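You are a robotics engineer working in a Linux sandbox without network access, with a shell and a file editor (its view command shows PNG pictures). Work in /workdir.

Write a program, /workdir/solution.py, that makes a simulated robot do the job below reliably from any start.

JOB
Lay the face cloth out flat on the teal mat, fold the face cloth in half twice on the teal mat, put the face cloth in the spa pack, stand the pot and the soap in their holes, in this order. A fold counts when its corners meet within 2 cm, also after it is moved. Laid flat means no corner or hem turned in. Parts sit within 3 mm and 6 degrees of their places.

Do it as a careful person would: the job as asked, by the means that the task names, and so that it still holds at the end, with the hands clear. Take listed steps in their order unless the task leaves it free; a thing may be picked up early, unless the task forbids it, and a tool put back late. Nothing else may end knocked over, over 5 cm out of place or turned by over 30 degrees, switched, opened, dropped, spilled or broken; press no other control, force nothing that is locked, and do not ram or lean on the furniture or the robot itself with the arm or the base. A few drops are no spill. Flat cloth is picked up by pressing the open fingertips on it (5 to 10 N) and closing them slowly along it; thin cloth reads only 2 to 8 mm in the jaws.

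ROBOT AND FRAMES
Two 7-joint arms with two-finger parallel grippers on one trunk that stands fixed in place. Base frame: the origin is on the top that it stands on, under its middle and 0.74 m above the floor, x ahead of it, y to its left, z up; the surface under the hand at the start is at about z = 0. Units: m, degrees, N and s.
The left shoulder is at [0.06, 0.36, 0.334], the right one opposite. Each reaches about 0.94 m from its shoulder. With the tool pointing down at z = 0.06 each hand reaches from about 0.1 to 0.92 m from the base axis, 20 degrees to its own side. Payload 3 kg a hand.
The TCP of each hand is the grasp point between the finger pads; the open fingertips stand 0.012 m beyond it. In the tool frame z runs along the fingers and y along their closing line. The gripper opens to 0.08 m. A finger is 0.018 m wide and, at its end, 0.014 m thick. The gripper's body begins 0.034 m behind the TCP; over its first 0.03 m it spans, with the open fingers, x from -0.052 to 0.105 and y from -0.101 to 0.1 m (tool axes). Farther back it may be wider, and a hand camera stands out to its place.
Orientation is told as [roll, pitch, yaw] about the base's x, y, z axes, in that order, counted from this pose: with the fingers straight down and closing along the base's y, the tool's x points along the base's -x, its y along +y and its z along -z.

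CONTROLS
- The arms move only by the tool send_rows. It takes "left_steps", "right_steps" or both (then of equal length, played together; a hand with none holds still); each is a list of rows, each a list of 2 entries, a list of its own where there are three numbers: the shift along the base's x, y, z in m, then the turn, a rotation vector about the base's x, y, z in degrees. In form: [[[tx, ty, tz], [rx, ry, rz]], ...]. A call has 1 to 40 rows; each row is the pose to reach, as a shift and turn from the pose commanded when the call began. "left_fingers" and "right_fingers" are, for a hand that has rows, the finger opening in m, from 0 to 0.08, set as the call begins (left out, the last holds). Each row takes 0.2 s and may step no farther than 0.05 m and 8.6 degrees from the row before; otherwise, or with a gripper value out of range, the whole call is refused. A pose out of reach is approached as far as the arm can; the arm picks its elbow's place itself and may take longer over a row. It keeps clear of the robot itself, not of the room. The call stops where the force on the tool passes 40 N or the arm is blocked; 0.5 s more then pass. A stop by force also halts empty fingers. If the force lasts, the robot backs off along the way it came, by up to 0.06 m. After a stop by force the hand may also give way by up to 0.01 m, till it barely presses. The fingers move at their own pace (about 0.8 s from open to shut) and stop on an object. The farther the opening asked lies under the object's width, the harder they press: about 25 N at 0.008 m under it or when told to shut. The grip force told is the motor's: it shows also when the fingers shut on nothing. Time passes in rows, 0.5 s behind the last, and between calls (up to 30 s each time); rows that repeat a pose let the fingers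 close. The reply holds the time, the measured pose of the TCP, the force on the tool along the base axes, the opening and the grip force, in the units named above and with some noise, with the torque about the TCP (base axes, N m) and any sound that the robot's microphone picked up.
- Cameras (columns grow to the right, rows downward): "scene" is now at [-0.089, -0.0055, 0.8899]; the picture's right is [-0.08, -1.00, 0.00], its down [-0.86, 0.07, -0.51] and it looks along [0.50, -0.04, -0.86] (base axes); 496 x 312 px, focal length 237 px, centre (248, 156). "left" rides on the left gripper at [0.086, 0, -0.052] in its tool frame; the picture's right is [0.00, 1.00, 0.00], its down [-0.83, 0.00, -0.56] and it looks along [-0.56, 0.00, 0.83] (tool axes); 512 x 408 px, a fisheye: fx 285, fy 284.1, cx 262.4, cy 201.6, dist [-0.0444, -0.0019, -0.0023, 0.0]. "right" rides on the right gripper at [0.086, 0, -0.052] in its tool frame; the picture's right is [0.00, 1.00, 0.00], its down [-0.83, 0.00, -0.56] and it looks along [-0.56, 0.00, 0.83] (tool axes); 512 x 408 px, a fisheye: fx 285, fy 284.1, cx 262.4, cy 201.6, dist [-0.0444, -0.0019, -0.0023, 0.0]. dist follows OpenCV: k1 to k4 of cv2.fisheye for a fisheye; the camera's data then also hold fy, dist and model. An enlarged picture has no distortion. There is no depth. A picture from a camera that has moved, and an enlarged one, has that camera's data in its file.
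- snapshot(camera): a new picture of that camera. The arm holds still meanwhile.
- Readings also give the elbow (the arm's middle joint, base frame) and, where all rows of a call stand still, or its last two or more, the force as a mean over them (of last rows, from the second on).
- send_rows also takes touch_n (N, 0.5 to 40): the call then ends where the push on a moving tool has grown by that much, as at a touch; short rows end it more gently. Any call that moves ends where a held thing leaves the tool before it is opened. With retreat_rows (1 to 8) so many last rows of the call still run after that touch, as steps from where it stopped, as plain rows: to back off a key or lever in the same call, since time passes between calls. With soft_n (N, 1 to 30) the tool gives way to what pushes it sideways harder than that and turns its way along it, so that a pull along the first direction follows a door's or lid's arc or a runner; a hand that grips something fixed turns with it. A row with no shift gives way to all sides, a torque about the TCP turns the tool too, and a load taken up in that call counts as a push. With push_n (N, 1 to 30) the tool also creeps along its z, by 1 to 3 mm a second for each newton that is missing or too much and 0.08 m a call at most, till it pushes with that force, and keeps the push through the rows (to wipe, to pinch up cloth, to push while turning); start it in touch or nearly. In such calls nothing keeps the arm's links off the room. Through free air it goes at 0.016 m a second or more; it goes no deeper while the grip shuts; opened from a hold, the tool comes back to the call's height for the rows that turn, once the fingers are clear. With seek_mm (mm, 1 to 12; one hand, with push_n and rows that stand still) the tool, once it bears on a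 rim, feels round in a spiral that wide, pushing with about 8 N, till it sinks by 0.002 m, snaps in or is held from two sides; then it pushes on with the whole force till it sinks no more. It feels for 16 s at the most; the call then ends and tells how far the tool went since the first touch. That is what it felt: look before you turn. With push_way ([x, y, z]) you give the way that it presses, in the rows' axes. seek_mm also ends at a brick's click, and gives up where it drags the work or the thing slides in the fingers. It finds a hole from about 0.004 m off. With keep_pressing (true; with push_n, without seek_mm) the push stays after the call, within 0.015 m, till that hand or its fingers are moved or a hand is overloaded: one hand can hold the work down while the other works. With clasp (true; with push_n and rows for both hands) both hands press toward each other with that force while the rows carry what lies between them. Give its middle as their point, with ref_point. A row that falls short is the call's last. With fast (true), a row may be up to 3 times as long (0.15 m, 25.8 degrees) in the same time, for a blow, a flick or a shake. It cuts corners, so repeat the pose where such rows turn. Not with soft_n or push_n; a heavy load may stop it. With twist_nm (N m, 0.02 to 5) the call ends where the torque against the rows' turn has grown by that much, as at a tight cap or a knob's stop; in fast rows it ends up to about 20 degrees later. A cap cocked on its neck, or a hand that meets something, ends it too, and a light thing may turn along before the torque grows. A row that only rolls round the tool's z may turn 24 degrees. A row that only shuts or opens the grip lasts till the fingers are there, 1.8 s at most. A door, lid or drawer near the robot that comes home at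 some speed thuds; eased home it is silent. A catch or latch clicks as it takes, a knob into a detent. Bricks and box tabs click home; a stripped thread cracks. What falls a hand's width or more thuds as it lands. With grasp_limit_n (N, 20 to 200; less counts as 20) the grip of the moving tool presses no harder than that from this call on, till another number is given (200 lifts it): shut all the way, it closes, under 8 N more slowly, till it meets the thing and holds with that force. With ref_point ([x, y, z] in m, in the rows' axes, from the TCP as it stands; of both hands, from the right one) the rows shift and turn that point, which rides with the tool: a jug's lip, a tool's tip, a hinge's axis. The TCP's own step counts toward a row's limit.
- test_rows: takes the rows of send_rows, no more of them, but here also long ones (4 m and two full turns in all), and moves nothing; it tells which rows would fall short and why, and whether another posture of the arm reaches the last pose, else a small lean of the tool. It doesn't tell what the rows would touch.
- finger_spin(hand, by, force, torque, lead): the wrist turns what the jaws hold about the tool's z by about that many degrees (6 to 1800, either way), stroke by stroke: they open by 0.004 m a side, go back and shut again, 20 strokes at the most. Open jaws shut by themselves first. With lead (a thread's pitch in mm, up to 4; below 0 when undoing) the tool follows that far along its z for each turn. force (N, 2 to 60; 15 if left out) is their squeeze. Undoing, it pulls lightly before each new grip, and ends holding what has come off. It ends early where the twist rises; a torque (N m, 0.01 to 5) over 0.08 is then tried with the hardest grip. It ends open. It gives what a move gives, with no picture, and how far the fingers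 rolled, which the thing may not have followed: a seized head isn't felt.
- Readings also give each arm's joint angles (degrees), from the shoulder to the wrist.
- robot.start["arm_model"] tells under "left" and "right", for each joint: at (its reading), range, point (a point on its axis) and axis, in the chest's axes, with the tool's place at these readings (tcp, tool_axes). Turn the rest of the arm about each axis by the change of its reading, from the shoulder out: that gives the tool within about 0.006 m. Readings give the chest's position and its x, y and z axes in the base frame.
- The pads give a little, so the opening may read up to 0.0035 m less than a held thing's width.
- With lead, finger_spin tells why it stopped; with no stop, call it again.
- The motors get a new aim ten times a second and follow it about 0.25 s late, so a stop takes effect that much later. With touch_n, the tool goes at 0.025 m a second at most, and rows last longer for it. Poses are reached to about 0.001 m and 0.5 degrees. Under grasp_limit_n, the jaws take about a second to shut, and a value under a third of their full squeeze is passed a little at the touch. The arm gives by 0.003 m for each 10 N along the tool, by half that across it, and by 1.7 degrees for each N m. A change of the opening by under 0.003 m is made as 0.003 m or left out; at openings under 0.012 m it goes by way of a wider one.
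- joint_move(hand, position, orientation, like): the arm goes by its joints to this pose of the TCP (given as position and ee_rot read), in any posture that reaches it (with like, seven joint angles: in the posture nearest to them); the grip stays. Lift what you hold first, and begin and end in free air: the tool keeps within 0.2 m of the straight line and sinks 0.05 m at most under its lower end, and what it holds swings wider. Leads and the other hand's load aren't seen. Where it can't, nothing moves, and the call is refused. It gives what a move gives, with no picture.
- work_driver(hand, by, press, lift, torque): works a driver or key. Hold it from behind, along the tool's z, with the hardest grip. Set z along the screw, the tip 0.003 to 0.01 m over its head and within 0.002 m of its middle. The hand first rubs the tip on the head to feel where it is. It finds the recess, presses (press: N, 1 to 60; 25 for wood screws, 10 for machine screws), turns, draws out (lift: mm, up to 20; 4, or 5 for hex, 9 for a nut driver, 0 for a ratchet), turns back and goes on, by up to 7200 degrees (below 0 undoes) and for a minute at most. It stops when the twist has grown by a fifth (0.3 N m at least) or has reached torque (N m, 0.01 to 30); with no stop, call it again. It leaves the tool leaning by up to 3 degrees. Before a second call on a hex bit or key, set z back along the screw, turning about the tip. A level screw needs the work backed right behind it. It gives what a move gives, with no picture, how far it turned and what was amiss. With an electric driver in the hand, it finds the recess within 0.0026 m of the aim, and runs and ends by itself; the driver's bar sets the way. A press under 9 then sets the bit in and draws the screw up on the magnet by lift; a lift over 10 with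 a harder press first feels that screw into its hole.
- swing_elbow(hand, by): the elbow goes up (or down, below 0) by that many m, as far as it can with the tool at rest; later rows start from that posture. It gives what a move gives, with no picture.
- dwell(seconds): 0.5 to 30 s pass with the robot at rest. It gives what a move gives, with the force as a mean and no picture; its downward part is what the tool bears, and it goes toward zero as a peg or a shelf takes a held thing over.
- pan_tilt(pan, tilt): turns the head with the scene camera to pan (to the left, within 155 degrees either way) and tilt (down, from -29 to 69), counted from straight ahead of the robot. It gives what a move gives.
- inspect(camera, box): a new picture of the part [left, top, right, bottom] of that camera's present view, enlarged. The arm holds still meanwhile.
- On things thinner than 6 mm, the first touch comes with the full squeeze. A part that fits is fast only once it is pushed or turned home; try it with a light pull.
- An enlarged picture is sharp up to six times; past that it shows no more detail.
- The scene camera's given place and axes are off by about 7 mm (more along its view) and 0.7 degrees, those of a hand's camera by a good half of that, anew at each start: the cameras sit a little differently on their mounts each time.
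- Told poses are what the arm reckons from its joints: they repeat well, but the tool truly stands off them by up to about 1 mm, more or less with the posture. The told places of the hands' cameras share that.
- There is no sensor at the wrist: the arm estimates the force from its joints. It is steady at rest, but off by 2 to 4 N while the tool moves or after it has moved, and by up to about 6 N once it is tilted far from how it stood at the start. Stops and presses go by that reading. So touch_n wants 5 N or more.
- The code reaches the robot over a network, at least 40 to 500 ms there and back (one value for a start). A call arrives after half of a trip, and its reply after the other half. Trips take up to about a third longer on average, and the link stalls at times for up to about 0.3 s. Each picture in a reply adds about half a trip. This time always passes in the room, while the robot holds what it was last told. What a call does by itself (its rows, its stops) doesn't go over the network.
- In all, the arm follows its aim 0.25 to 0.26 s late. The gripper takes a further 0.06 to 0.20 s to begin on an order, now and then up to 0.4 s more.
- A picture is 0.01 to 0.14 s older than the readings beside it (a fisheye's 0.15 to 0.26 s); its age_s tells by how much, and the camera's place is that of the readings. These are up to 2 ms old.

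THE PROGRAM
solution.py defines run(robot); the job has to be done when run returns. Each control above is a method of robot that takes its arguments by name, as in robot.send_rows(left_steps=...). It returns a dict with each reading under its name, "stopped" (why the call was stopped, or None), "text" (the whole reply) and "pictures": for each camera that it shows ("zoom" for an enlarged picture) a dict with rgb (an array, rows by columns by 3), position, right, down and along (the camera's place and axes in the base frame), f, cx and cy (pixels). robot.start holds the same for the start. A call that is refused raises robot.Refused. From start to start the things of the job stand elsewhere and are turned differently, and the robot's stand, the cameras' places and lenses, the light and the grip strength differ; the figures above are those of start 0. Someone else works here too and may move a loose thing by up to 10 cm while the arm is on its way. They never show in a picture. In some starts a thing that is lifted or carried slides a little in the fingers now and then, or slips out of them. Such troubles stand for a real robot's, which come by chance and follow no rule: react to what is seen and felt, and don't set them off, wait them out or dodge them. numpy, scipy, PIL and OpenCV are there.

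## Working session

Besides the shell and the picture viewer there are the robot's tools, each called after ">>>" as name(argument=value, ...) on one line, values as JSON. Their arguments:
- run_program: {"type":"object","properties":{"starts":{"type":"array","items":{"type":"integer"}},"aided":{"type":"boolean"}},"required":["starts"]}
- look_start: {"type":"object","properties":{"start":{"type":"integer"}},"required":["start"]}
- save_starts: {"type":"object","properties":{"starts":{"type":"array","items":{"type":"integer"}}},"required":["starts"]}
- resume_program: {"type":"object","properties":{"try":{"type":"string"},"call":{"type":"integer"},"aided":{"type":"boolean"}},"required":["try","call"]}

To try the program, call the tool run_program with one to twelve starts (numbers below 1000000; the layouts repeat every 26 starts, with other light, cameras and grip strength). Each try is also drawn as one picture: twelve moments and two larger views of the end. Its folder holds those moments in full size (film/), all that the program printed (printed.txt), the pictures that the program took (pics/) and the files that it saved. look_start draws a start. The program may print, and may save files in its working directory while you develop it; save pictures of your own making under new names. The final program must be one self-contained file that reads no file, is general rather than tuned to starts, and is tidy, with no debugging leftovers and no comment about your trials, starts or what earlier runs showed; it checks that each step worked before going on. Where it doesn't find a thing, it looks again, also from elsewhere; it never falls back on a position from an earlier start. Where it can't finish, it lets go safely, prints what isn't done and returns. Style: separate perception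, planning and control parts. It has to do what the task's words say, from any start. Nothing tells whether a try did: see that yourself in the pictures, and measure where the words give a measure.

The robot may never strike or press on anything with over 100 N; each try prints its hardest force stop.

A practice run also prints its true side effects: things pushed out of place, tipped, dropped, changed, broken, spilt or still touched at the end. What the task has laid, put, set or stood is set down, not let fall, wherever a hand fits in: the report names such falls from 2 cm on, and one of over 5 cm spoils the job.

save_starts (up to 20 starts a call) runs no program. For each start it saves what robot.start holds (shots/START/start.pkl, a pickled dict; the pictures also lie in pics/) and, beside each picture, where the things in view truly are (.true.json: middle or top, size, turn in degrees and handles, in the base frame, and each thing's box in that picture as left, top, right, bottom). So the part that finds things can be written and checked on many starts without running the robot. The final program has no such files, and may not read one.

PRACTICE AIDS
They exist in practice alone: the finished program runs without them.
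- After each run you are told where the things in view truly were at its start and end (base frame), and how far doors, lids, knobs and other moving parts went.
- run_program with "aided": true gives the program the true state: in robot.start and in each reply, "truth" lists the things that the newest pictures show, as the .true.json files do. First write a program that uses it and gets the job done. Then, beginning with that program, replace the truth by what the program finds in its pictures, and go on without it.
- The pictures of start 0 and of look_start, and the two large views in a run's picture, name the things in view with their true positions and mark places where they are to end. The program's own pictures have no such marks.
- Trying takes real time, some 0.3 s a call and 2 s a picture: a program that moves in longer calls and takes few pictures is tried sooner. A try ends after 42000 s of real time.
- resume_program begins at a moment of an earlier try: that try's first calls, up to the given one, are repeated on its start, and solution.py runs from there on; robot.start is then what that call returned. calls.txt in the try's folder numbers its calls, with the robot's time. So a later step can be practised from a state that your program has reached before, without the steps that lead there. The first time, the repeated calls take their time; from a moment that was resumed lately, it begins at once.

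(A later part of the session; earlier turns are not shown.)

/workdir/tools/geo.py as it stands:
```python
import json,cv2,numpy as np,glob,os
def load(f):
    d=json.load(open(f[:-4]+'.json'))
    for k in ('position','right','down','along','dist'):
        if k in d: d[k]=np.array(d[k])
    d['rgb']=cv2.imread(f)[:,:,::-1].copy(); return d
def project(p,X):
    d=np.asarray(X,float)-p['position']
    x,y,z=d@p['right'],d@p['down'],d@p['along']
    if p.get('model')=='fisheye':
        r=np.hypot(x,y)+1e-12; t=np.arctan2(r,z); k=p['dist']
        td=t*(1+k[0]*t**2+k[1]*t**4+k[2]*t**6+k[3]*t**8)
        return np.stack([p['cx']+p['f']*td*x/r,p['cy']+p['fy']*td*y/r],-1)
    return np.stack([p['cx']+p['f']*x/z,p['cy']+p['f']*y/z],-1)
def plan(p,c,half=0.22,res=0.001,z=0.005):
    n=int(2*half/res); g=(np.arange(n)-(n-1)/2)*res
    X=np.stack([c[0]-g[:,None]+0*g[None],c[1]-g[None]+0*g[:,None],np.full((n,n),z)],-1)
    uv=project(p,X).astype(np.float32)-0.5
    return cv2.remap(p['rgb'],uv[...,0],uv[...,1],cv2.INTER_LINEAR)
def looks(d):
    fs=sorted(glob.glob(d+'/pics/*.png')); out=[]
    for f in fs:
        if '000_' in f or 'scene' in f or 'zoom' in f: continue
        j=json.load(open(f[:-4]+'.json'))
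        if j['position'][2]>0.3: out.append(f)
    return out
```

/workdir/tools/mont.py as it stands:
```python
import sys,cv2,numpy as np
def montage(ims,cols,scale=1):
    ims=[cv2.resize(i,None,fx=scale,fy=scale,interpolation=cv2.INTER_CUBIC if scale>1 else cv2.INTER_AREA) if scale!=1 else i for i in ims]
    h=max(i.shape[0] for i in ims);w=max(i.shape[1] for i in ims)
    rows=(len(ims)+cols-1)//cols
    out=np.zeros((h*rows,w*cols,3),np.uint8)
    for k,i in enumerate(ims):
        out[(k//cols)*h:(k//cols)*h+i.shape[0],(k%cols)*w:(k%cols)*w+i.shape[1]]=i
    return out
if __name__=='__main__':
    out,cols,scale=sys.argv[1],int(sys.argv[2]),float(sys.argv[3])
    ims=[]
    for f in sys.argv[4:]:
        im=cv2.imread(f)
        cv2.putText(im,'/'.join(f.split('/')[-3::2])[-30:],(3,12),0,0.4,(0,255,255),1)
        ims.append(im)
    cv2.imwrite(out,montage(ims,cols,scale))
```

```bash
cd /workdir; cat tools/off.py; cat tools/stacks.py; cat tools/dry.py | head -120; nproc; free -g
```

```text
"""Offline helpers: load the program's parts and saved pictures."""
import sys,glob,json,os,types,numpy as np,cv2
sys.path.insert(0,'/workdir/tools')
from geo import load
from mont import montage
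from scipy.spatial.transform import Rotation as Rot
M=types.ModuleType('M'); sys.modules['M']=M
exec(compile(''.join(open(f).read() for f in sorted(glob.glob('/workdir/src/parts/[a-y]_*.py'))),'main','exec'),M.__dict__)
CAM=np.array([[0,1,0],[-0.829,0,-0.559],[-0.559,0,0.829]]); DOWN=np.diag([-1.,1,-1])
def view(f,cams):
    p=load(f); kind=f[:-4].split('_')[-1]
    if kind in('scene','zoom'): return M.View(p,cams['scene'])
    T=np.array([p['right'],p['down'],p['along']]).T@CAM
    return M.View(p,cams[kind],Rot.from_matrix(T@DOWN))
def cams(): return {k:M.Camera() for k in('scene','left','right')}
def truth(s,n,k='centre'):
    return next((t for t in json.load(open(f'/workdir/shots/{s%26}/pics/000_scene.true.json'))['things'] if t['name']==n and k in t),None)
def plan(v,c,half,res,z):
    n=int(2*half/res); g=(np.arange(n)-(n-1)/2)*res
    X=np.stack([c[0]-g[:,None]+0*g[None],c[1]-g[None]+0*g[:,None],np.full((n,n),z)],-1)
    uv=v.project(X).astype(np.float32)-0.5
    im=cv2.remap(np.asarray(v.picture['rgb'],np.uint8),uv[...,0],uv[...,1],cv2.INTER_CUBIC)[:,:,::-1].copy()
    return im,(lambda p:(int(round((c[1]-p[1])/res+(n-1)/2)),int(round((c[0]-p[0])/res+(n-1)/2))))
import pickle
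class Run:
    """A try made with the development wrapper."""
    def __init__(s,d):
        s.d=d if d.startswith('/') else '/workdir/runs/'+d; s.start=int(s.d.split('start')[-1]); R=pickle.load(open(s.d+'/rec.pkl','rb')); s.rec=R['rec']; s.notes=R.get('notes')
        s.cams={k:M.Camera(c,m) for k,(c,m) in R['cams'].items()}; s.log=open(s.d+'/log.txt').read().split('\n')
        fs=sorted((f for f in glob.glob(s.d+'/pics/*.png') if not os.path.basename(f).startswith('000_')),key=lambda f:int(os.path.basename(f).split('_')[0]))
        if 'VAR 0' in s.log[0]: fs=fs[-len(s.rec):]
        for r,f in zip(s.rec,fs):
            assert f[:-4].split('_')[-1]==('zoom' if r['control']=='inspect' else r['camera']),(f,r['n'],r['camera'])
            r['file']=f
    def file(s,r): return r['file']
    def view(s,r): return M.View(load(s.file(r)),s.cams[r['camera']],None if r['pose'] is None else M.orientation(r['pose']))
    def at(s,n): return next(r for r in s.rec if r['n']==n)
    def lines(s,pat):
        import re; return [(int(l[:4]),l) for l in s.log if re.search(pat,l) and l[:4].strip().isdigit()]
def tru(r,name,key='centre'): return next((t for t in r['truth'] if t['name']==name and key in t),None)
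def runs(*ns): return [Run(d) for n in ns for d in sorted(glob.glob('/workdir/runs/%03d_start*'%n),key=lambda d:int(d.split('start')[-1])) if os.path.exists(d+'/rec.pkl')]
"""stacks.py RUN PATTERN [cols]: plan views of the zooms at log lines matching the pattern, with true corners."""
import sys,re; sys.path.insert(0,'/workdir/tools')
from off import *
ims=[]
for R in runs(int(sys.argv[1])):
    for n,l in R.lines(sys.argv[2]):
        r=[r for r in R.rec if r['n']<=n and r['control']=='inspect'][-1]; t=tru(r,'face cloth')
        if not t: continue
        c=np.array(t['centre'][:2]); im,px=plan(R.view(r),c,0.105,0.0007,0.018)
        im=np.clip((im.astype(float)-40)*1.35,0,255).astype(np.uint8)
        for i,q in enumerate(t['own_corners']): cv2.circle(im,px(q),2,(0,255,255),-1); cv2.putText(im,'%d'%i,px(q),0,0.4,(0,255,255),1)
        m=re.search(r'SPREAD (\d+)',l); cv2.putText(im,'%d:%d %s'%(R.start,n,m.group(1) if m else ''),(3,14),0,0.5,(255,255,255),1); ims.append(im)
k=int(sys.argv[3]) if len(sys.argv)>3 else 6
ims+=[np.zeros_like(ims[0])]*(-len(ims)%k)
cv2.imwrite('/workdir/view/m.png',np.vstack([np.hstack(ims[i:i+k]) for i in range(0,len(ims),k)]))
"""Dry run of solution.py against a fake robot with a crude renderer (catches python errors and refused rows)."""
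import sys,os,pickle,json,runpy,numpy as np,cv2
from scipy.spatial.transform import Rotation as Rot
st=sys.argv[1]; FAIL=float(os.environ.get('FAIL',0)); rng=np.random.default_rng(int(os.environ.get('SEED',0)))
U=lambda a:np.array([np.cos(np.radians(a)),np.sin(np.radians(a))])
CAM=np.array([[0,1,0],[-0.829,0,-0.559],[-0.559,0,0.829]]); DOWN=np.diag([-1.,1,-1]); H=('left','right')
def loc(P,c,yaw): d=P-c; return d@U(yaw),d@U(yaw+90)
def box(P,c,yaw,sx,sy): a,b=loc(P,c,yaw); return (abs(a)<sx/2)&(abs(b)<sy/2)
class Fake:
    class Refused(Exception): pass
    def __init__(s):
        s.start=pickle.load(open('/workdir/shots/%d/start.pkl'%(int(st)%26),'rb'))
        T=json.load(open('/workdir/shots/%d/pics/000_scene.true.json'%(int(st)%26)))['things']
        g=lambda n,k='centre':next(([np.array(t[k][:2]),t.get('yaw',0),0.0] for t in T if t['name']==n and k in t),None)
        s.mat=g('teal mat','top'); s.tray=g('face cloth tray') or [g('face cloth')[0],90,0]; s.pack=g('spa pack'); s.pot=g('night cream pot'); s.soap=g('boxed soap')
        s.cloth=['tray']; s.held={}; s.s=dict(s.start,stopped=None,text='',pictures={}); s.n=0; s.rays={}; s.w={}
    def shape(s):
        k=s.cloth[0]
        if k=='tray': return s.tray[0],s.tray[1],0.17,0.195,0.02
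        return (s.cloth[1],s.cloth[2])+{'curl':(.23,.3,.005),'flat':(.298,.3,.005),'strip':(.148,.305,.008),'square':(.155,.16,.02)}[k]
    def render(s,p):
        h,w=p['rgb'].shape[:2]; key=(w,p['f'])
        if key not in s.rays:
            u,v=np.meshgrid(np.arange(w)+.5-p['cx'],np.arange(h)+.5-p['cy']); x,y=u/p['f'],v/p.get('fy',p['f'])
            if p.get('model')=='fisheye':
                td=np.hypot(x,y)+1e-9; t=td.copy()
                for _ in range(8): t=td/(1+sum(k*t**(2*i+2) for i,k in enumerate(p['dist'])))
                s.rays[key]=np.stack([np.sin(t)*x/td,np.sin(t)*y/td,np.cos(t)],-1)
            else: s.rays[key]=np.stack([x,y,np.ones_like(x)],-1)
        D=s.rays[key]@np.array([p['right'],p['down'],p['along']]); o=np.array(p['position']); S=(D[...,:2]/np.maximum(-D[...,2:],1e-3)).astype(np.float32)
        im=np.full((h,w,3),150.); P=lambda z:o[:2]+S*(o[2]-z)
        im[box(P(0),s.mat[0],0,.39,.39)]=(40,95,100); L=[]
        pc,py=s.pack[:2]; hp=pc+U(py)*.1033-U(py+90)*.0516; hs=pc+U(py)*.1033+U(py+90)*.036
        holes=lambda Q:(np.linalg.norm(Q-hp,axis=-1)<.0195)|box(Q,hs,py,.037,.089)
        L+=[(.004,lambda Q:box(Q,pc,py,.286,.212),(215,210,200)),(.002,lambda Q:box(Q,*s.tray[:2],.19,.21),(150,148,145))]
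        for z in(.008,.012,.017,.022): L.append((z,lambda Q:box(Q,pc+U(py)*.103,py,.074,.2)&~holes(Q),(30,75,80)))
        for z in(0,.007,.014,.021,.028,.035): L.append((z,lambda Q:box(Q,pc,py,.286,.212)&~box(Q,pc,py,.276,.202),(70,105,55)))
        L.append((.039,lambda Q:box(Q,*s.tray[:2],.19,.21)&~box(Q,*s.tray[:2],.182,.202),(225,222,220)))
        if 'cloth' not in s.held.values() or s.cloth[0]=='tray': c=s.shape(); L.append((c[4],lambda Q:box(Q,*c[:4]),(200,130,140)))
        for dz in(0,.008,.016,.023,.027,.032): L.append((s.pot[2]+dz,lambda Q:np.linalg.norm(Q-s.pot[0],axis=-1)<.0175,(50,50,110) if dz>.02 else (220,220,220)))
        for dz in(0,.004,.009,.013,.018,.022,.027): L.append((s.soap[2]+dz,lambda Q:box(Q,*s.soap[:2],.033,.085),(200,165,60)))
        for z,f,col in sorted(L,key=lambda l:l[0]): im[f(P(z))]=col
        return cv2.GaussianBlur(im,(0,0),0.6).astype(np.uint8)
    def snapshot(s,camera):
        s.n+=1; p=dict(s.start['pictures'][camera])
        if camera in H:
            T=Rot.from_euler('xyz',s.s[camera+'_ee_rot'],degrees=True).as_matrix()@DOWN; A=CAM@T.T
            p.update(position=np.array(s.s[camera+'_position'])+T@[.086,0,-.052],right=A[0],down=A[1],along=A[2])
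        p['rgb']=s.render(p)
        if os.environ.get('SAVE'): cv2.imwrite('%03d.png'%s.n,p['rgb'][...,::-1])
        c=s.shape(); k=s.cloth[0]; L={'strip':[(.07,-.15),(.08,-.152),(.08,.148),(.07,.15)],'square':[(.07,-.07),(.08,-.07),(.08,-.09),(.07,-.07)]}.get(k,[(-.15,-.15),(.15,-.15),(.15,.15),(-.15,.15)])
        T=[dict(name='face cloth',centre=[*c[0],0],own_corners=[[*(c[0]+l),.005] for l in L],top_z=.02,lies_open={'strip':.5,'square':.28}.get(k,1))]
        return dict(s.s,pictures={camera:p},stopped=None,truth=T)
    def inspect(s,camera,box):
        assert all(isinstance(b,int) for b in box) and box[0]<box[2] and box[1]<box[3]
        r=s.snapshot(camera); return dict(r,pictures={'zoom':r['pictures'][camera]})
    def test_rows(s,**k): json.dumps(k); s.n+=1; return dict(stopped=None,text='left hand would fall short' if rng.random()<FAIL else 'every row is in reach',pictures={})
    def send_rows(s,**k):
        s.n+=1; s.s=dict(s.s,stopped=None); L=set(); json.dumps(k); rel=[]
        for h in H:
            if h+'_steps' not in k: assert h+'_fingers' not in k; continue
            R=k[h+'_steps']; assert 1<=len(R)<=40; L.add(len(R)); p,q=np.zeros(3),Rot.identity(); p0=np.array(s.s[h+'_position'])
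            f=k.get(h+'_fingers')
            if f is not None:
                s.last=f or getattr(s,'last',.08)
                assert 0<=f<=0.08; s.s[h+'_width']=f; s.s[h+'_grip_force']=20 if f==0 else 0
                if f>0 and h in s.held: rel.append((h,s.held.pop(h),p0))
                if f==0 and h in s.held: s.s[h+'_width']=s.w[h]
                elif f==0 and p0[2]<0.045 and rng.random()>FAIL:
                    n=next((n for n in('pot','soap') if np.linalg.norm(getattr(s,n)[0]-p0[:2])<.01),'cloth'); s.held[h]=n
                    s.s[h+'_width']={'pot':.0336,'soap':.0326}.get(n) or {'strip':.009 if s.last>.045 else .004,'square':.016 if s.last>.065 else .009}.get(s.cloth[0],.004); s.w=dict(getattr(s,'w',{}),**{h:s.s[h+'_width']}); s.at=p0
            for a,b in R:
                b=Rot.from_rotvec(b,degrees=True); assert np.linalg.norm(a-p)<=0.05 and np.degrees((b*q.inv()).magnitude())<=8.6,(a,p); p,q=np.array(a),b
            p1=p+p0
            if 'touch_n' in k and h not in s.held:
                for n,ht in(('pot',.032),('soap',.027)):
                    t=getattr(s,n)
                    if s.s[h+'_width']<.01 and np.linalg.norm(t[0]-p1[:2])<.01 and p1[2]<t[2]+ht+.012: p1[2]=t[2]+ht+.012; s.s['stopped']='touch'
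            if abs(p0[2]-.028)<.002 and abs(p1[2]-.028)<.002 and len(R)>2 and h not in s.held and f is None and np.linalg.norm(p)>.005: s.tray[0]=s.tray[0]+np.array(R[-2][0][:2])-R[0][0][:2]
            assert p1[2]>0.008,p1
            s.s[h+'_position']=list(p1); e=(q*Rot.from_euler('xyz',s.s[h+'_ee_rot'],degrees=True)).as_euler('xyz',degrees=True); s.s[h+'_ee_rot']=list(e)
            if s.held.get(h) in('pot','soap'):
                setattr(s,s.held[h],[p1[:2],e[2]+90,max(p1[2]-.0275,0)])
                if rng.random()<FAIL/2: getattr(s,s.held.pop(h))[2]=0; s.s[h+'_width']=0; s.s['stopped']='the held thing left the tool'
            elif h in s.held and rng.random()<FAIL/8: s.held.pop(h); s.s[h+'_width']=0; s.s['stopped']='the held thing left the tool'; s.cloth=['curl',s.mat[0],20]
        for h,n,p0 in rel[:1]:
            if n!='cloth': getattr(s,n)[2]=.008 if box(p0[:2],*s.pack[:2],.28,.21) else 0; continue
            c=s.cloth; site=np.array([.5,s.mat[0][1]+.005])
            if np.linalg.norm(p0-s.at)<.01 or (len(rel)==2 and c[0]=='strip' and np.linalg.norm(p0[:2]-s.at[:2])<.3 and p0[2]<.03): continue
            if c[0]=='square' and s.w[h]<.012: s.cloth=['strip',site+[.015,0],0] if abs(p0[1]-site[1])>.085 and p0[2]<.026 else c; continue
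            if c[0]=='square' and p0[1]<s.mat[0][1]+.19 and p0[2]<.035: s.cloth=['square',p0[:2],0]; continue
            if len(rel)==2: s.cloth=['curl',site,0] if c[0]=='tray' else ['strip',site+[.015,0],0] if c[0]=='flat' and p0[2]<.03 else ['flat',site,2]
            elif c[0]=='strip' and p0[2]<.048: s.cloth=['square',c[1]-[0,.075],0]
            elif c[0]=='square' and p0[1]>s.mat[0][1]+.19: s.cloth=['square',s.pack[0]-U(s.pack[1])*.038,s.pack[1]-90]
            else: s.cloth=['curl',site,35]
        assert len(L)==1; s.s['t']+=0.2*L.pop()+0.7
        return s.s
    def __getattr__(s,n):
        assert n in('pan_tilt','dwell','swing_elbow','joint_move'),n
        return lambda **k: s.s
os.makedirs('/tmp/dry_start'+st,exist_ok=True); os.chdir('/tmp/dry_start'+st)
f=Fake(); runpy.run_path('/workdir/solution.py')['run'](f); print('dry ok',f.n,round(f.s['t']),file=sys.stderr)
2
               total        used        free      shared  buff/cache   available
Mem:               3           0           3           0           0           3
Swap:              0           0           0
```

```bash
cd /workdir; python3 /tmp/cz.py
```

```text
0123 side  1 L   0 Ls  -3 T  17 SUM  17 top 36 u3  12 mx  -7 x43  -3 z 19 21 031_start84 103
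0123 side -1 L  12 Ls  11 T   8 SUM  20 top 42 u3   2 mx  -6 x43  -7 z 20 23 031_start81 314
0123 side -1 L  12 Ls   6 T  14 SUM  26 top 40 u3   3 mx  -9 x43   2 z 13 21 031_start81 109
0321 side -1 L  12 Ls  15 T   4 SUM  16 top 37 u3  11 mx  -9 x43 -12 z 10 19 031_start83 274
0321 side -1 L  11 Ls  10 T  10 SUM  21 top 36 u3   3 mx  -9 x43  -5 z 22 23 027_start60 209
0321 side -1 L   8 Ls   6 T  17 SUM  25 top 37 u3  13 mx  -8 x43  -7 z 15 24 027_start61 247
0321 side -1 L  11 Ls   8 T  23 SUM  34 top 39 u3  -7 mx -13 x43  -8 z 23 32 027_start53 253
1032 side  1 L   6 Ls   8 T   9 SUM  15 top 40 u3  -7 mx  -9 x43  -6 z 15 22 027_start57 276
1032 side  1 L  11 Ls  12 T   5 SUM  16 top 39 u3  -7 mx -10 x43  -7 z 16 22 027_start62 242
1230 side  1 L   5 Ls   3 T  18 SUM  23 top 39 u3   2 mx  -9 x43  -8 z 20 23 027_start53 113
1230 side  1 L   4 Ls   2 T  20 SUM  24 top 43 u3   2 mx  -8 x43  -4 z 18 25 027_start54 114
1230 side  1 L   4 Ls   7 T  20 SUM  24 top 36 u3  15 mx   6 x43   9 z 8 17 031_start83 93
1230 side  1 L  12 Ls  10 T  13 SUM  25 top 49 u3 -12 mx  -9 x43 -12 z 17 22 027_start64 163
1230 side -1 L  -1 Ls  -4 T  26 SUM  25 top 41 u3  21 mx -12 x43  -6 z 17 26 031_start79 104
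1230 side  1 L   6 Ls   4 T  21 SUM  27 top 41 u3  -8 mx -14 x43  -7 z 13 20 027_start55 119
1230 side  1 L  15 Ls  13 T  12 SUM  27 top 45 u3  -2 mx  -9 x43  -7 z 15 22 031_start85 298
1230 side  1 L  10 Ls   5 T  18 SUM  28 top 42 u3  -2 mx -10 x43  -6 z 16 21 027_start56 109
1230 side  1 L   8 Ls  10 T  20 SUM  28 top 47 u3   8 mx -10 x43  -6 z 15 21 031_start87 101
1230 side  1 L   6 Ls   9 T  23 SUM  29 top 44 u3   4 mx -19 x43 -11 z 16 20 031_start88 104
1230 side  1 L  16 Ls  12 T  14 SUM  30 top 46 u3  -2 mx  -5 x43  -5 z 13 23 027_start62 109
1230 side  1 L   7 Ls   4 T  23 SUM  30 top 41 u3   7 mx  -4 x43   1 z 17 21 031_start82 103
1230 side  1 L  10 Ls   9 T  21 SUM  31 top 42 u3  -2 mx  -9 x43  -7 z 14 21 027_start61 109
1230 side  1 L  10 Ls   7 T  22 SUM  32 top 39 u3   1 mx   6 x43   6 z 14 23 031_start80 101
1230 side  1 L  13 Ls  12 T  21 SUM  34 top 45 u3  -9 mx  -6 x43  -5 z 15 26 027_start57 102
1230 side  1 L  10 Ls   9 T  24 SUM  34 top 56 u3   7 mx  -7 x43   0 z 15 21 031_start90 106
1230 side  1 L   4 Ls   4 T  42 SUM  46 top 37 u3  15 mx -20 x43  -5 z 14 19 031_start86 95
1230 side  1 L   6 Ls   6 T 200 SUM 206 top 45 u3  -2 mx -11 x43  40 z 19 3 031_start78 153
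2103 side -1 L   6 Ls   6 T  16 SUM  22 top 30 u3  13 mx  -5 x43  -1 z 17 22 031_start90 255
2103 side -1 L   4 Ls   7 T  64 SUM  68 top 54 u3   2 mx  -6 x43 -12 z 17 50 027_start60 134
2103 side -1 L   9 Ls  28 T  72 SUM  81 top 51 u3   2 mx  -7 x43 -14 z 23 47 027_start52 291
2103 side -1 L  10 Ls  12 T  71 SUM  81 top 51 u3  11 mx -10 x43 -12 z 19 49 031_start80 301
2103 side -1 L  10 Ls  11 T  76 SUM  86 top 51 u3   0 mx  -9 x43 -16 z 16 50 027_start60 348
2301 side -1 L   9 Ls  11 T   8 SUM  17 top 37 u3  -1 mx  -9 x43  -7 z 13 22 027_start52 166
2301 side -1 L   7 Ls  11 T  10 SUM  17 top 42 u3  -1 mx -10 x43  -8 z 14 24 027_start59 177
2301 side -1 L  12 Ls  15 T  17 SUM  29 top 45 u3   5 mx  -6 x43  -7 z 19 22 027_start58 365
2301 side -1 L  11 Ls  12 T  22 SUM  33 top 50 u3 -61 mx -11 x43 -10 z 46 27 031_start79 269
3012 side  1 L  22 Ls  27 T  -4 SUM  18 top 37 u3 -11 mx -13 x43  -8 z 7 16 031_start84 312
3012 side  1 L  11 Ls  12 T   9 SUM  20 top 38 u3  -2 mx -12 x43  -6 z 12 21 027_start58 192
3012 side  1 L   7 Ls  11 T  15 SUM  22 top 41 u3   6 mx   2 x43   7 z 14 18 031_start88 280
3210 side  1 L   5 Ls   4 T  15 SUM  20 top 36 u3  16 mx   0 x43   3 z 12 25 031_start87 302
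3210 side  1 L   9 Ls   8 T  19 SUM  28 top 40 u3  -5 mx -10 x43  -7 z 19 28 027_start59 318
```

```bash
cd /workdir; grep -n -i -E "nudg|trim|jog|strok|smooth" src/*.py src/parts2*/*.py | cut -c1-200 | head -40; ls runs | tr '\n' ' '
```

```text
src/x22.py:20:def x_jog(self, sq, kind, size=0.143):
src/x22.py:21:    DEV['tag'] = 'jog'; f, arms = sq.frame, self.arms
src/x22.py:35:    else: say('jog touched', mm(arms.pose('left')[:3]))
src/x22.py:37:    say('RES jog', kind, stack_text(sq), cloth_truth())
src/x22.py:50:                square = x_jog(self, square, kind)
src/x26.py:40:    def trim(s, L, opening, push, lift, gain):
src/x26.py:47:        say('VAR trim L', mm(L), 'open', mm(opening), 'push', push, 'lift', mm(lift), 'gain', gain, 'w', np.round(np.array(w) * 1000, 1), 'shift', [mm(v) for v in shift.values()])
src/x26.py:52:        s.release(HANDS, opening); s.see_strip('trim')
src/x26.py:118:    def nudge(s, openings, push):
src/x26.py:121:            shift = q[:2].mean(0) - q[2:].mean(0); say('VAR nudge shift', mm(s.M @ shift * (1, s.side)))
src/x26.py:123:        s.see_square('nudged', s.sq.frame.centre)
src/x26.py:162:                lab.trim(0.010 * sign, (0.026, 0.032, 0.038)[(k + i) % 3], (6, 8)[k // 3 % 2], (0.03, 0.05)[k // 2 % 2], (1.0, 1.3)[i])
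src/x26.py:169:            if 0.014 < lab.spread < 0.05: lab.nudge(((0.05, 0.042), (0.044, 0.054))[k % 2], (7, 10)[k // 2 % 2])
002_start1 003_start0 004_start0 005_start1 006_start1 007_start5 007_start8 008_start11 008_start12 008_start2 008_start5 008_start7 008_start8 009_start7 010_start7 011_start0 011_start11 011_start12 011_start2 011_start5 011_start6 011_start8 011_start9 012_start0 012_start11 012_start12 012_start2 012_start3 012_start4 012_start5 012_start6 012_start7 012_start8 012_start9 013_start11 013_start12 013_start2 013_start28 013_start31 013_start37 013_start38 013_start5 013_start54 013_start57 013_start80 013_start83 015_start11 015_start12 015_start2 015_start28 015_start31 015_start37 015_start38 015_start5 015_start54 015_start57 015_start80 015_start83 016_start106 016_start109 016_start11 016_start12 016_start2 016_start28 016_start31 016_start37 016_start38 016_start5 016_start57 016_start80 017_start106 017_start11 017_start12 017_start2 017_start28 017_start31 017_start38 017_start5 017_start57 017_start63 017_start80 017_start83 018_start106 018_start11 018_start12 018_start2 018_start28 018_start31 018_start38 018_start5 018_start57 018_start63 018_start80 018_start83 019_start0 019_start1 019_start10 019_start12 019_start2 019_start3 019_start4 019_start5 019_start6 019_start7 019_start8 019_start9 020_start25 021_start0 021_start1 021_start10 021_start12 021_start2 021_start3 021_start4 021_start5 021_start6 021_start7 021_start8 021_start9 022_start0 022_start1 022_start10 022_start12 022_start2 022_start3 022_start4 022_start5 022_start6 022_start7 022_start8 022_start9 023_start2 024_start2 025_start2 026_start26 026_start27 026_start28 026_start29 026_start30 026_start31 026_start32 026_start33 026_start34 026_start35 026_start36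 026_start38 027_start52 027_start53 027_start54 027_start55 027_start56 027_start57 027_start58 027_start59 027_start60 027_start61 027_start62 027_start64 028_start52 029_start52 030_start52 031_start78 031_start79 031_start80 031_start81 031_start82 031_start83 031_start84 031_start85 031_start86 031_start87 031_start88 031_start90 
```

View /workdir/view/m.png

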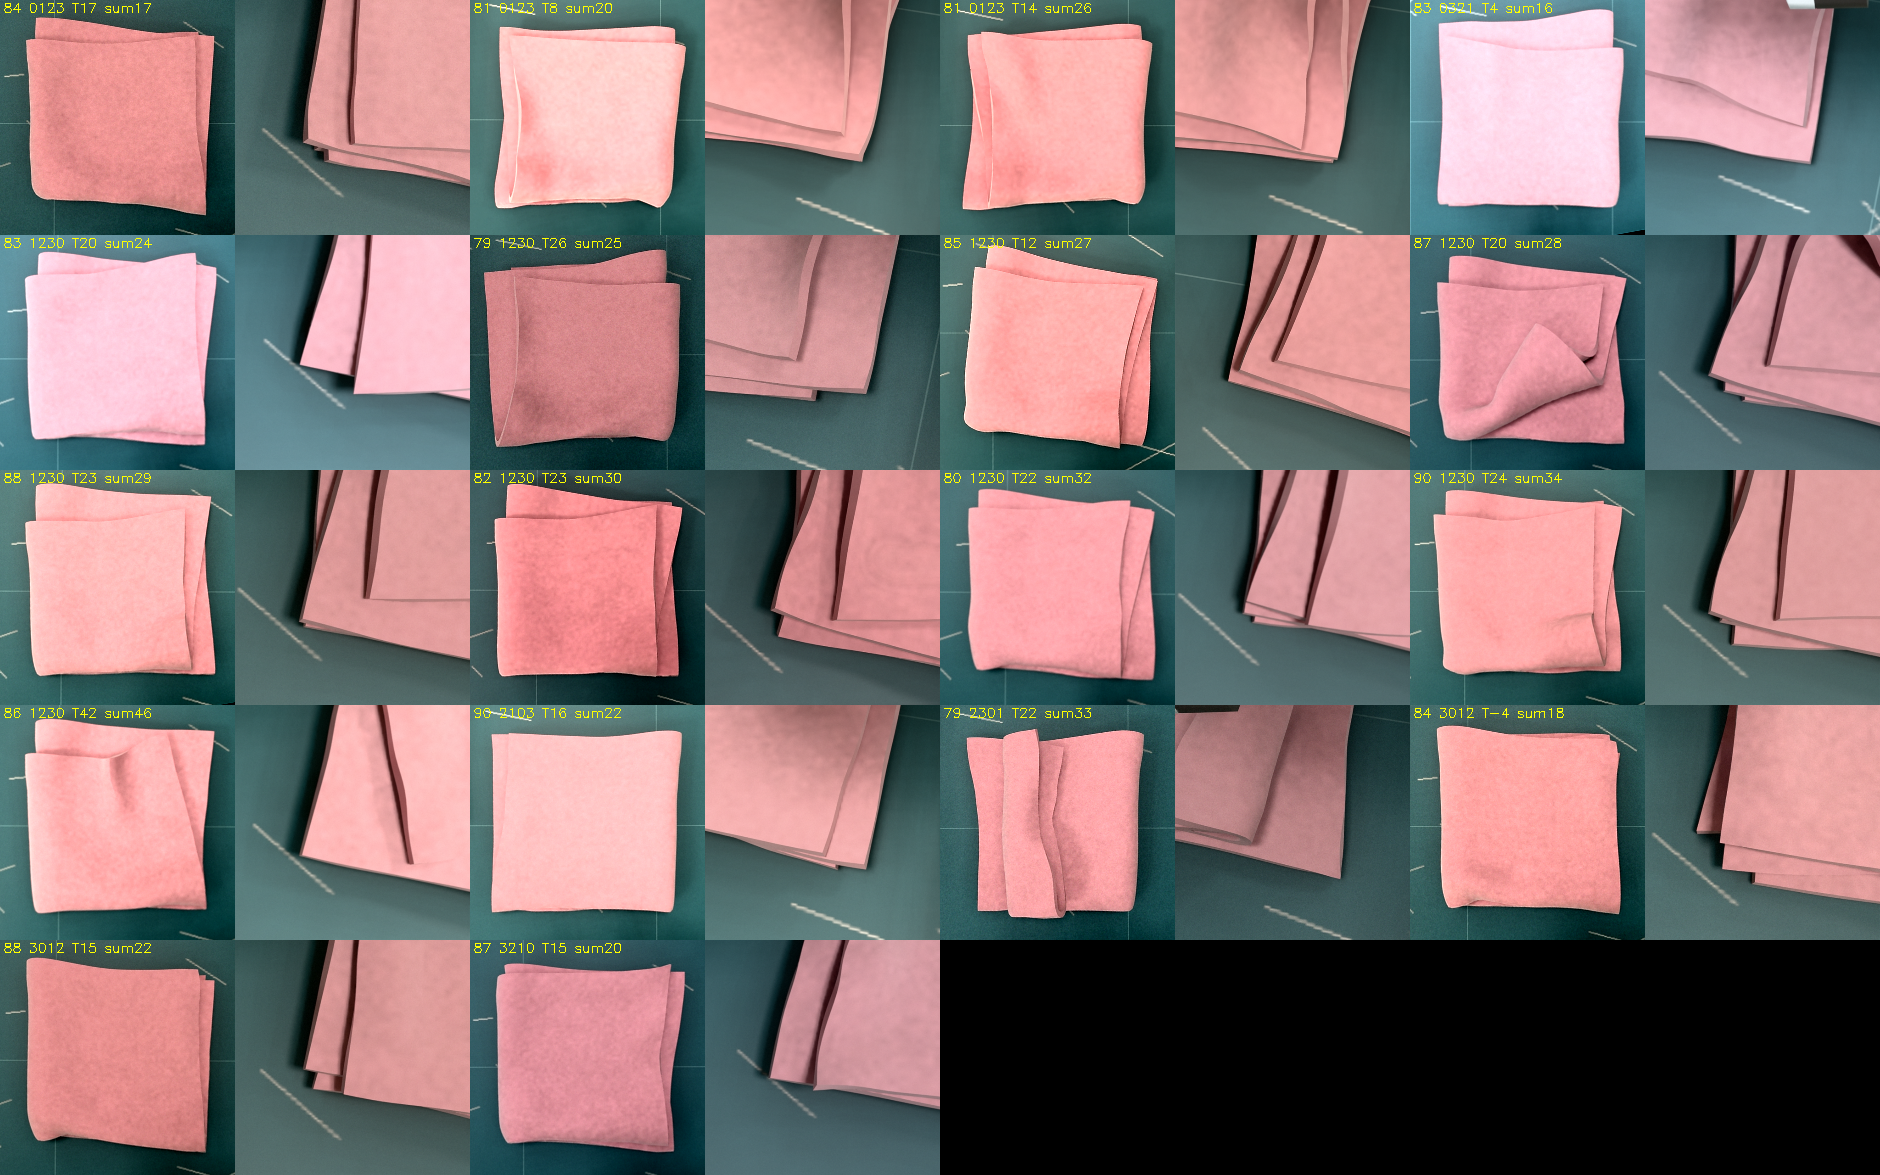

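```bash
cd /workdir; sed -n 1,175p src/x26.py | cut -c1-220; grep -h -E -A8 "VAR nudge" runs/026_*/log.txt | cut -c1-170 | head -90
```

```text
# ---- experiment 26 ----
ClothWork.LAYS = 7
class Lab:
    def __init__(s, cw): s.cw, s.A, s.LO, s.film = cw, cw.arms, cw.lookout, False
    def corners(s):
        t = true('face cloth')
        if not t: raise Setback('no truth')
        return np.array(t['own_corners'])
    def glance(s, tag, cam='left'):
        DEV['tag'] = tag; s.A.call('snapshot', camera=cam)
    def watch(s, tag):
        if s.film: s.glance(tag, 'right')
    def log_strip(s, tag):
        c = s.corners(); br, tr, tl, bl = c[s.order]; s.c = c
        s.ay = direction(((bl + tl) - (br + tr))[:2]); s.ax = -left_of(s.ay); s.M = np.array([s.ax, s.ay])
        s.eL, s.eR = s.M @ (bl - tl)[:2], s.M @ (br - tr)[:2]
        say('STR %-8s order %s top %2d left %s right %s yaw %.0f len %s' % (tag, ''.join(map(str, s.order)), true('face cloth')['top_z'] * 1000, mm(s.eL), mm(s.eR), heading(s.ax), mm([length(bl - br), length(tl - tr)])))
    def see_strip(s, tag):
        DEV['tag'] = tag; s.strip = s.cw.see_strip(); s.log_strip(tag)
        if max(length(s.eL), length(s.eR)) > 0.05 or s.strip.outline.size[0] < 0.28: raise Setback('strip spoilt')
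    def log_square(s, tag):
        c = s.corners(); q = c[s.stack]; s.q = q.copy(); at = q[1, :2].copy(); d = (q[:, :2] - at) @ s.M.T
        s.spread = max(length(a - b) for a in d for b in d)
        say('LAY %-8s top %2d at %s x %s u %s z %s S %d' % (tag, true('face cloth')['top_z'] * 1000, mm(at), mm(d[:, 0]), mm(d[:, 1] * s.side), mm(q[:, 2]), round(s.spread * 1000)))
    def see_square(s, tag, near, yaw=None):
        DEV['tag'] = tag; yaw = heading(s.ax) if yaw is None else yaw
        s.A.visit('left', overhead(near - unit(yaw) * 0.01, 0.19, yaw, 20)); view = s.A.look('left')
        s.sq = Stack.seen([view], near, yaw, 4)
        if s.sq is None: raise Setback('no stack')
        zoom(view, 'left', s.sq.frame.centre, 0.10); s.log_square(tag); dump()
    def grab(s, grip, opening, push):
        A = s.A; hands = list(grip)
        A.travel(at_height(grip, 0.06), opening); A.gather(hands, push)
        return A.where(hands)
    def release(s, hands, opening, push=6):
        s.A.stay(hands, 2, push_n=push); s.A.stay(hands, 2, opening, push_n=push)
        say('released', *[mm(s.A.pose(h)[:3]) for h in hands]); s.A.rise(hands, 0.03)
    def trim(s, L, opening, push, lift, gain):
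        A = s.A; br, tr, tl, bl = s.c[s.order][:, :2]; yaw = heading(s.ay)
        spots = [t - s.ax * (opening / 2 + 0.012 + max(0, -e[0])) - s.ay * side * (0.028 + max(0, -side * e[1])) for t, e, side in ((tl, s.eL, 1), (tr, s.eR, -1))]
        grip = {'left': pose(spots[0], 0, yaw - 180), 'right': pose(spots[1], 0, yaw)}
        at = s.grab(grip, opening, push); w = [A.width(h) for h in HANDS]
        dy = (s.eL[1] + s.eR[1]) / 2 - L
        shift = {h: gain * np.array([e[0], dy]) @ s.M for h, e in zip(HANDS, (s.eL, s.eR))}
        say('VAR trim L', mm(L), 'open', mm(opening), 'push', push, 'lift', mm(lift), 'gain', gain, 'w', np.round(np.array(w) * 1000, 1), 'shift', [mm(v) for v in shift.values()])
        if min(w) > 0.0025 and max(w) < 0.0075:
            slack = lift ** 2 / 0.25
            way = lambda k, dz, back: {h: at[h] + (*(shift[h] * k - s.ax * back), dz, 0, 0, 0) for h in HANDS}
            A.move([way(0, lift, slack), way(1, lift, slack), way(1, 0.003, 0)], 0.012)
        s.release(HANDS, opening); s.see_strip('trim')
    def turn_over(s, opening, over, short):
        A, c = s.A, s.c[s.order][:, :2]; br, tr, tl, bl = s.order; sign = 1 if s.eL[1] + s.eR[1] >= 0 else -1
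        s.stack, s.side = ([br, tr, tl, bl] if sign > 0 else [bl, tl, tr, br]), -sign
        q = s.c[s.stack][:, :2]; out = s.ay * sign; hand = 'left'
        tip = q[2:].mean(0); tip = tip + out * max((p - tip) @ out for p in q[2:]); inset = over + opening / 2
        start = tip - s.ax * 0.055 - out * inset
        far = q[:2].mean(0); far = far - out * max((far - p) @ out for p in q[:2])
        end = far - s.ax * 0.055 + out * (inset + opening / 2 + short)
        say('VAR turn_over sign', sign, 'open', mm(opening), 'over', mm(over), 'short', mm(short))
        A.park(['right']); yaw = heading(s.ax)
        s.grab({hand: pose(start, 0, yaw)}, opening, 10)
        if A.width(hand) < 0.0075: s.release([hand], opening); raise Setback('one layer')
        arc = ((0.03, 0.04), (0.25, 0.09), (0.5, 0.11), (0.75, 0.095), (0.95, 0.06), (1, 0.045))
        A.move(solo(hand, *[pose(start + (end - start) * k, z, yaw) for k, z in arc]), 0.02)
        A.stay([hand], 1, 0.07); s.see_square('turned', far - s.ax * 0.07 + out * 0.075)
    def post(s):
        if s.film: s.A.travel({'right': pose(s.cw.site + (0.02, 0) - unit(135) * 0.25, 0.11, 135, -45)}, 0.08)
        else: s.A.park(['right'])
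    def lay_under(s, at, mark, hang, opening, back):
        """The hand holds the top pair, whose mean corner belongs at `mark` from the hand."""
        A = s.A; out = Y * s.side; mid = s.cw.site + X * 0.01; yaw = 0.0
        mark = Frame(np.zeros(2), yaw - at[3]).world(mark)
        P = lambda u, z: pose(mid + out * u, z, yaw)
        A.carry(solo('left', pose(at[:2], 0.06, at[3]), pose((at[:2] + mid) / 2, 0.17, at[3]), P(0.11, hang + 0.035)), 0.03); s.watch('hung')
        A.move(solo('left', P(0.09, hang + 0.015), P(0.04, hang - 0.015)), 0.025); s.watch('touch')
        A.move(solo('left', P(-0.085, hang - 0.135)), 0.025); s.watch('laid')
        s.M = np.eye(2); s.ax, s.ay = X, Y
        s.glance('laid'); s.log_square('laid'); goal = s.q[:2, :2].mean(0) - mark
        A.move(solo('left', pose(goal - out * 0.06, 0.075, yaw), pose(goal - out * 0.02, 0.052, yaw)), 0.015); s.watch('over')
        s.glance('over'); s.log_square('over'); goal = s.q[:2, :2].mean(0) - mark
        A.move(solo('left', pose(goal + out * back, 0.04, yaw), pose(goal, 0.029, yaw)), 0.01); s.watch('down')
        A.stay(['left'], 2, push_n=7); s.glance('pressed'); s.log_square('pressed'); s.watch('pressed')
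        s.release(['left'], opening, 7); s.watch('open')
        s.see_square('under', s.q[:2, :2].mean(0) - out * 0.075 - X * 0.07)
    def fold_under(s, opening, tail, lane, back):
        A = s.A; br, tr, tl, bl = s.order; sign = 1 if s.eL[1] + s.eR[1] >= 0 else -1
        s.stack, s.side = ([tr, br, bl, tl] if sign > 0 else [tl, bl, br, tr]), sign
        tip = s.c[s.stack][2:, :2].mean(0); inset = opening / 2 + tail
        say('VAR fold_under sign', sign, 'open', mm(opening), 'tail', mm(tail), 'lane', mm(lane), 'back', mm(back))
        s.post(); at = s.grab({'left': pose(tip - s.ax * lane - s.ay * sign * inset, 0, heading(s.ax))}, opening, 11)['left']; s.watch('shut')
        if A.width('left') < 0.0075: s.release(['left'], opening); raise Setback('one layer')
        s.lay_under(at, tip - at[:2], 0.30 - inset - opening / 2 + 0.012, opening, back)
    def hang_fold(s, lane, bias):
        A = s.A; br, tr, tl, bl = s.order
        s.stack, s.side = [bl, tl, tr, br][::1], 1
        s.stack = [tl, bl, br, tr]; s.side = -1
        mid = s.c[:, :2].mean(0) - s.ax * lane + s.ay * bias; yaw = heading(s.ax)
        say('VAR hang_fold lane', mm(lane), 'bias', mm(bias))
        s.post(); at = s.grab({'left': pose(mid, 0, yaw)}, 0.07, 11)['left']; s.watch('shut')
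        if A.width('left') < 0.0075: s.release(['left'], 0.07); raise Setback('one layer')
        crease = s.cw.site + (0.015, 0.07); P = lambda a, z: pose(crease - Y * a, z, 0)
        A.carry(solo('left', pose(mid, 0.10, yaw), pose(mid, 0.165, yaw), P(0.18, 0.17)), 0.03); s.watch('hung')
        A.move(solo('left', P(0.15, 0.135), P(0.03, 0.048), P(0, 0.034)), 0.025); s.watch('laid')
        A.stay(['left'], 1, 0.07); s.watch('open'); s.M = np.eye(2); s.ax, s.ay = X, Y
        s.see_square('hung', crease - Y * 0.075)
    def top_pair(s, openings, push, lane=0.05, tail=0.016):
        A = s.A; out = s.ay * s.side
        for opening in openings:
            tip = s.q[3, :2]; inset = opening / 2 + tail
            at = s.grab({'left': pose(tip - s.ax * lane - out * inset, 0, heading(s.ax))}, opening, push)['left']; w = A.width('left')
            A.rise(['left'], 0.025); s.glance('raised'); z = s.corners()[s.stack][:, 2]
            say('VAR top_pair open', mm(opening), 'push', push, 'w %.1f then %.1f' % (w * 1000, A.width('left') * 1000), 'z', mm(z))
            if 0.0068 < A.width('left') < 0.0115: return at, opening, inset
            A.move(solo('left', at + (0, 0, 0.003, 0, 0, 0)), 0.012); s.release(['left'], opening); s.glance('put back'); s.log_square('put back')
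        return None, None, None
    def nudge(s, openings, push):
        A = s.A; q = s.q[:, :2].copy(); at, opening, _ = s.top_pair(openings, push)
        if at is not None:
            shift = q[:2].mean(0) - q[2:].mean(0); say('VAR nudge shift', mm(s.M @ shift * (1, s.side)))
            A.move(solo('left', at + (*shift, 0.025, 0, 0, 0), at + (*shift, 0.003, 0, 0, 0)), 0.008); s.release(['left'], opening)
        s.see_square('nudged', s.sq.frame.centre)
    def tent(s, at, opening, push, goal=None, turn=0):
        A, f = s.A, s.sq.frame; local = np.array([at[0], at[1] * s.side])
        p = s.grab({'left': pose(f.world(local), 0, f.yaw + turn)}, opening, push)['left']
        say('VAR tent at', mm(at), 'open', mm(opening), 'push', push, 'turn', turn, 'w %.1f' % (A.width('left') * 1000))
        g = goal or Frame(s.cw.site + (0.01, 0), 0); xy = g.world(local)
        if A.width('left') > 0.0135:
            A.carry(solo('left', pose(p[:2], 0.14, p[3]), pose(xy, 0.14, g.yaw + turn), pose(xy, 0.09, g.yaw + turn)), 0.03)
            A.move(solo('left', pose(xy, p[2] + g.z + 0.003, g.yaw + turn)), 0.012)
            R = Frame(np.zeros(2), g.yaw - f.yaw); s.ax, s.ay = R.world(s.ax), R.world(s.ay); s.M = np.array([s.ax, s.ay])
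        else: g = f
        s.release(['left'], opening, 7); s.see_square('tent', g.centre, g.yaw)
    def unfold(s, push):
        A = s.A; at, opening, inset = s.top_pair((0.05, 0.042, 0.058), push, 0.065)
        if at is None: raise Setback('top pair not caught')
        hang = 0.30 - inset - opening / 2 + 0.012; out = Y * s.side; mid = s.cw.site + X * 0.015
        P = lambda u, z: pose(mid + out * u, z, 0); end = 0.15 - inset
        A.carry(solo('left', pose(at[:2] - out * 0.03, 0.12, at[3]), P(-0.02, hang + 0.04), P(-0.17, hang + 0.035)), 0.03)
        A.move(solo('left', P(-0.15, hang + 0.01), P(-0.10, hang - 0.015), P(end - 0.03, 0.055), P(end, 0.023)), 0.025)
        s.release(['left'], opening, 7)
        a, b, c, d = s.stack
        s.order = [a, b, c, d][::1]
        s.order = [b, a, d, c] if s.side > 0 else [c, d, a, b]
        s.see_strip('unfolded')
def x_carry_out(self):
    n, lab, A = DEV['start'] % 26, Lab(self), self.arms; n = min(n, 11) if n > 10 else n
    have, turn = False, -1
    while A.state['t'] < 520 and turn < 5:
        turn += 1; k = n + turn * 5
        try:
            if not have:
                if A.state['t'] > 440: break
                flat = self.flatten(self.lookout.cloth(self.site)[0] if turn else None)
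                c = lab.corners(); d = c[:, :2] - c[:, :2].mean(0); f = lambda a, b: int(np.argmax(d @ (a, b)))
                lab.order = [f(-1, -1), f(1, -1), f(1, 1), f(-1, 1)]
                lab.strip = self.fold_once(*flat); lab.log_strip('hang')
            have = False
            for i in range((1, 2, 1, 0)[k % 4]):
                sign = 1 if lab.eL[1] + lab.eR[1] >= 0 else -1
                lab.trim(0.010 * sign, (0.026, 0.032, 0.038)[(k + i) % 3], (6, 8)[k // 3 % 2], (0.03, 0.05)[k // 2 % 2], (1.0, 1.3)[i])
            lab.film = turn == 0 and n in (1, 2, 3, 5, 6, 9)
            kind = 'uutuhtuutuuh'[(n + turn * 2) % 12]
            if kind == 'u': lab.fold_under((0.06, 0.07)[k % 2], (0.014, 0.028)[k // 2 % 2], (0.055, 0.07)[k // 4 % 2], (0, 0.006)[k // 3 % 2])
            elif kind == 't': lab.turn_over(0.052, 0.004, (0.02, 0.026)[k % 2])
            else: lab.hang_fold((0.04, 0.07)[k % 2], -0.008)
            lab.film = False
            if 0.014 < lab.spread < 0.05: lab.nudge(((0.05, 0.042), (0.044, 0.054))[k % 2], (7, 10)[k // 2 % 2])
            if lab.spread < 0.05:
                lab.tent(((0, 0), (0.01, 0.012), (0.015, 0), (0, -0.01))[k % 4], (0.08, 0.072)[k // 4 % 2], 12)
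            if lab.spread < 0.07 and A.state['t'] < 490: lab.unfold((7, 10)[k % 2]); have = True
        except Setback:
            self.set_down()
ClothWork.carry_out = x_carry_out
 136  237.8 VAR nudge shift [6, -6]
 139  242.3 released [523, -135, 27]
 144  245.9 LAY nudged   top 39 at [591, -175] x [-14, 0, -8, -17] u [-3, 0, 10, -5] z [3, 3, 16, 21] S 18
 148  254.3 gather l [532, -114, 25] w19.8 g40
 148  254.3 VAR tent at [15, 0] open 80 push 12 turn 0 w 19.8
 149  256.7 carried l w19.1 g37
 152  261.3 released [525, -51, 29]
 157  265.0 LAY tent     top 39 at [584, -113] x [-30, 0, -9, -16] u [-8, 0, 11, -7] z [3, 3, 9, 19] S 31
 161  272.5 gather l [506, -61, 28] w11.2 g41
--
 320  555.1 VAR nudge shift [-6, -10]
 323  559.6 released [538, -49, 28]
 328  563.5 LAY nudged   top 41 at [571, -100] x [18, 0, 13, 21] u [-15, 0, -34, -28] z [6, 8, 14, 12] S 36
 332  572.2 gather l [527, -14, 27] w18.4 g37
 332  572.2 VAR tent at [0, -10] open 72 push 12 turn 0 w 18.4
 333  574.4 carried l w17.3 g32
 336  578.6 released [510, -40, 31]
 341  582.2 LAY tent     top 55 at [559, -59] x [20, 0, 12, 26] u [-12, 0, 30, 36] z [3, 2, 12, 12] S 48
 342  587.4 END real 4437 s
--
 248  474.5 VAR nudge shift [10, -17]
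 251  479.2 released [520, -92, 29]
 256  483.0 LAY nudged   top 38 at [594, -107] x [-15, 0, -5, -18] u [-5, 0, 17, 15] z [3, 3, 6, 16] S 24
 260  491.2 gather l [515, -51, 26] w21.3 g34
 260  491.2 VAR tent at [0, 0] open 80 push 12 turn 0 w 21.3
 261  493.5 carried l w20.0 g32
 264  497.6 released [510, -1, 30]
 269  501.4 LAY tent     top 41 at [587, -47] x [-15, 0, -8, -15] u [-3, 0, 20, 22] z [3, 4, 3, 12] S 26
 270  506.4 END real 3558 s
--
 336  555.1 VAR nudge shift [10, 16]
 339  559.8 released [521, 30, 28]
 344  563.6 LAY nudged   top 44 at [561, 61] x [33, 0, 13, 20] u [-22, 0, -24, 13] z [3, 3, 8, 3] S 40
 348  572.7 gather l [527, 10, 24] w18.1 g40
 348  572.7 VAR tent at [10, 12] open 80 push 12 turn 0 w 18.1
 349  574.9 carried l w16.9 g36
 352  579.5 released [521, 13, 28]
 357  583.3 LAY tent     top 53 at [558, 42] x [28, 0, 18, 26] u [-21, 0, -27, 7] z [5, 3, 30, 3] S 35
 358  587.7 END real 4739 s
--
 138  224.4 VAR nudge shift [3, 4]
 141  228.5 released [518, -86, 27]
 146  232.3 LAY nudged   top 45 at [578, -137] x [-14, 0, -8, -10] u [-4, 0, -2, -16] z [3, 3, 14, 21] S 19
 150  240.3 gather l [520, -78, 26] w22.1 g20
 150  240.3 VAR tent at [10, 12] open 72 push 12 turn 0 w 22.1
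 151  242.9 carried l w18.7 g20
 154  247.2 released [520, -12, 27]
 159  250.8 LAY tent     top 52 at [581, -63] x [-13, 0, -5, -4] u [-6, 0, -5, -21] z [3, 4, 12, 21] S 21
 163  258.7 gather l [515, -2, 28] w20.0 g20
--
 342  610.8 VAR nudge shift [-4, -8]
 345  615.6 released [542, 3, 27]
 350  619.4 LAY nudged   top 40 at [581, -55] x [3, 0, 5, 13] u [-8, 0, -12, -30] z [4, 9, 18, 22] S 33
 354  628.2 gather l [532, 10, 24] w15.6 g25
 354  628.2 VAR tent at [10, 12] open 80 push 12 turn 0 w 15.6
 355  630.3 carried l w14.9 g23
 358  634.9 released [519, -16, 28]
 363  638.7 LAY tent     top 51 at [561, -90] x [10, 0, 9, 27] u [-61, 0, -10, -35] z [3, 3, 14, 32] S 62
 364  643.9 END real 4618 s
--
 120  189.0 VAR nudge shift [5, -4]
 123  193.0 released [523, -85, 30]
 128  197.3 LAY nudged   top 40 at [591, -127] x [-14, 0, -10, -17] u [-1, 0, 11, -5] z [3, 4, 15, 21] S 18
 132  205.7 gather l [514, -64, 27] w19.5 g35
 132  205.7 VAR tent at [0, 0] open 80 push 12 turn 0 w 19.5
 133  208.2 carried l w17.7 g28
 136  212.5 released [511, 0, 29]
 141  216.0 LAY tent     top 36 at [584, -69] x [-12, 0, -9, -16] u [-1, 0, 12, -4] z [3, 6, 15, 21] S 17
 145  224.0 gather l [506, -20, 27] w12.4 g31
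--
 114  196.6 VAR nudge shift [8, -10]
 117  200.8 released [543, -20, 27]
 122  204.5 LAY nudged   top 37 at [579, -74] x [13, 0, 2, 17] u [-39, 0, -27, -28] z [5, 3, 14, 6] S 41
 126  212.8 gather l [527, 24, 25] w17.8 g37
 126  212.8 VAR tent at [0, -10] open 80 push 12 turn 0 w 17.8
 127  214.8 carried l w17.3 g34
 130  219.0 released [511, 3, 28]
 135  222.5 LAY tent     top 46 at [578, -54] x [-1, 0, 2, 13] u [-36, 0, 8, 2] z [3, 3, 11, 6] S 44
 139  229.5 gather l [527, -16, 27] w17.8 g35
```

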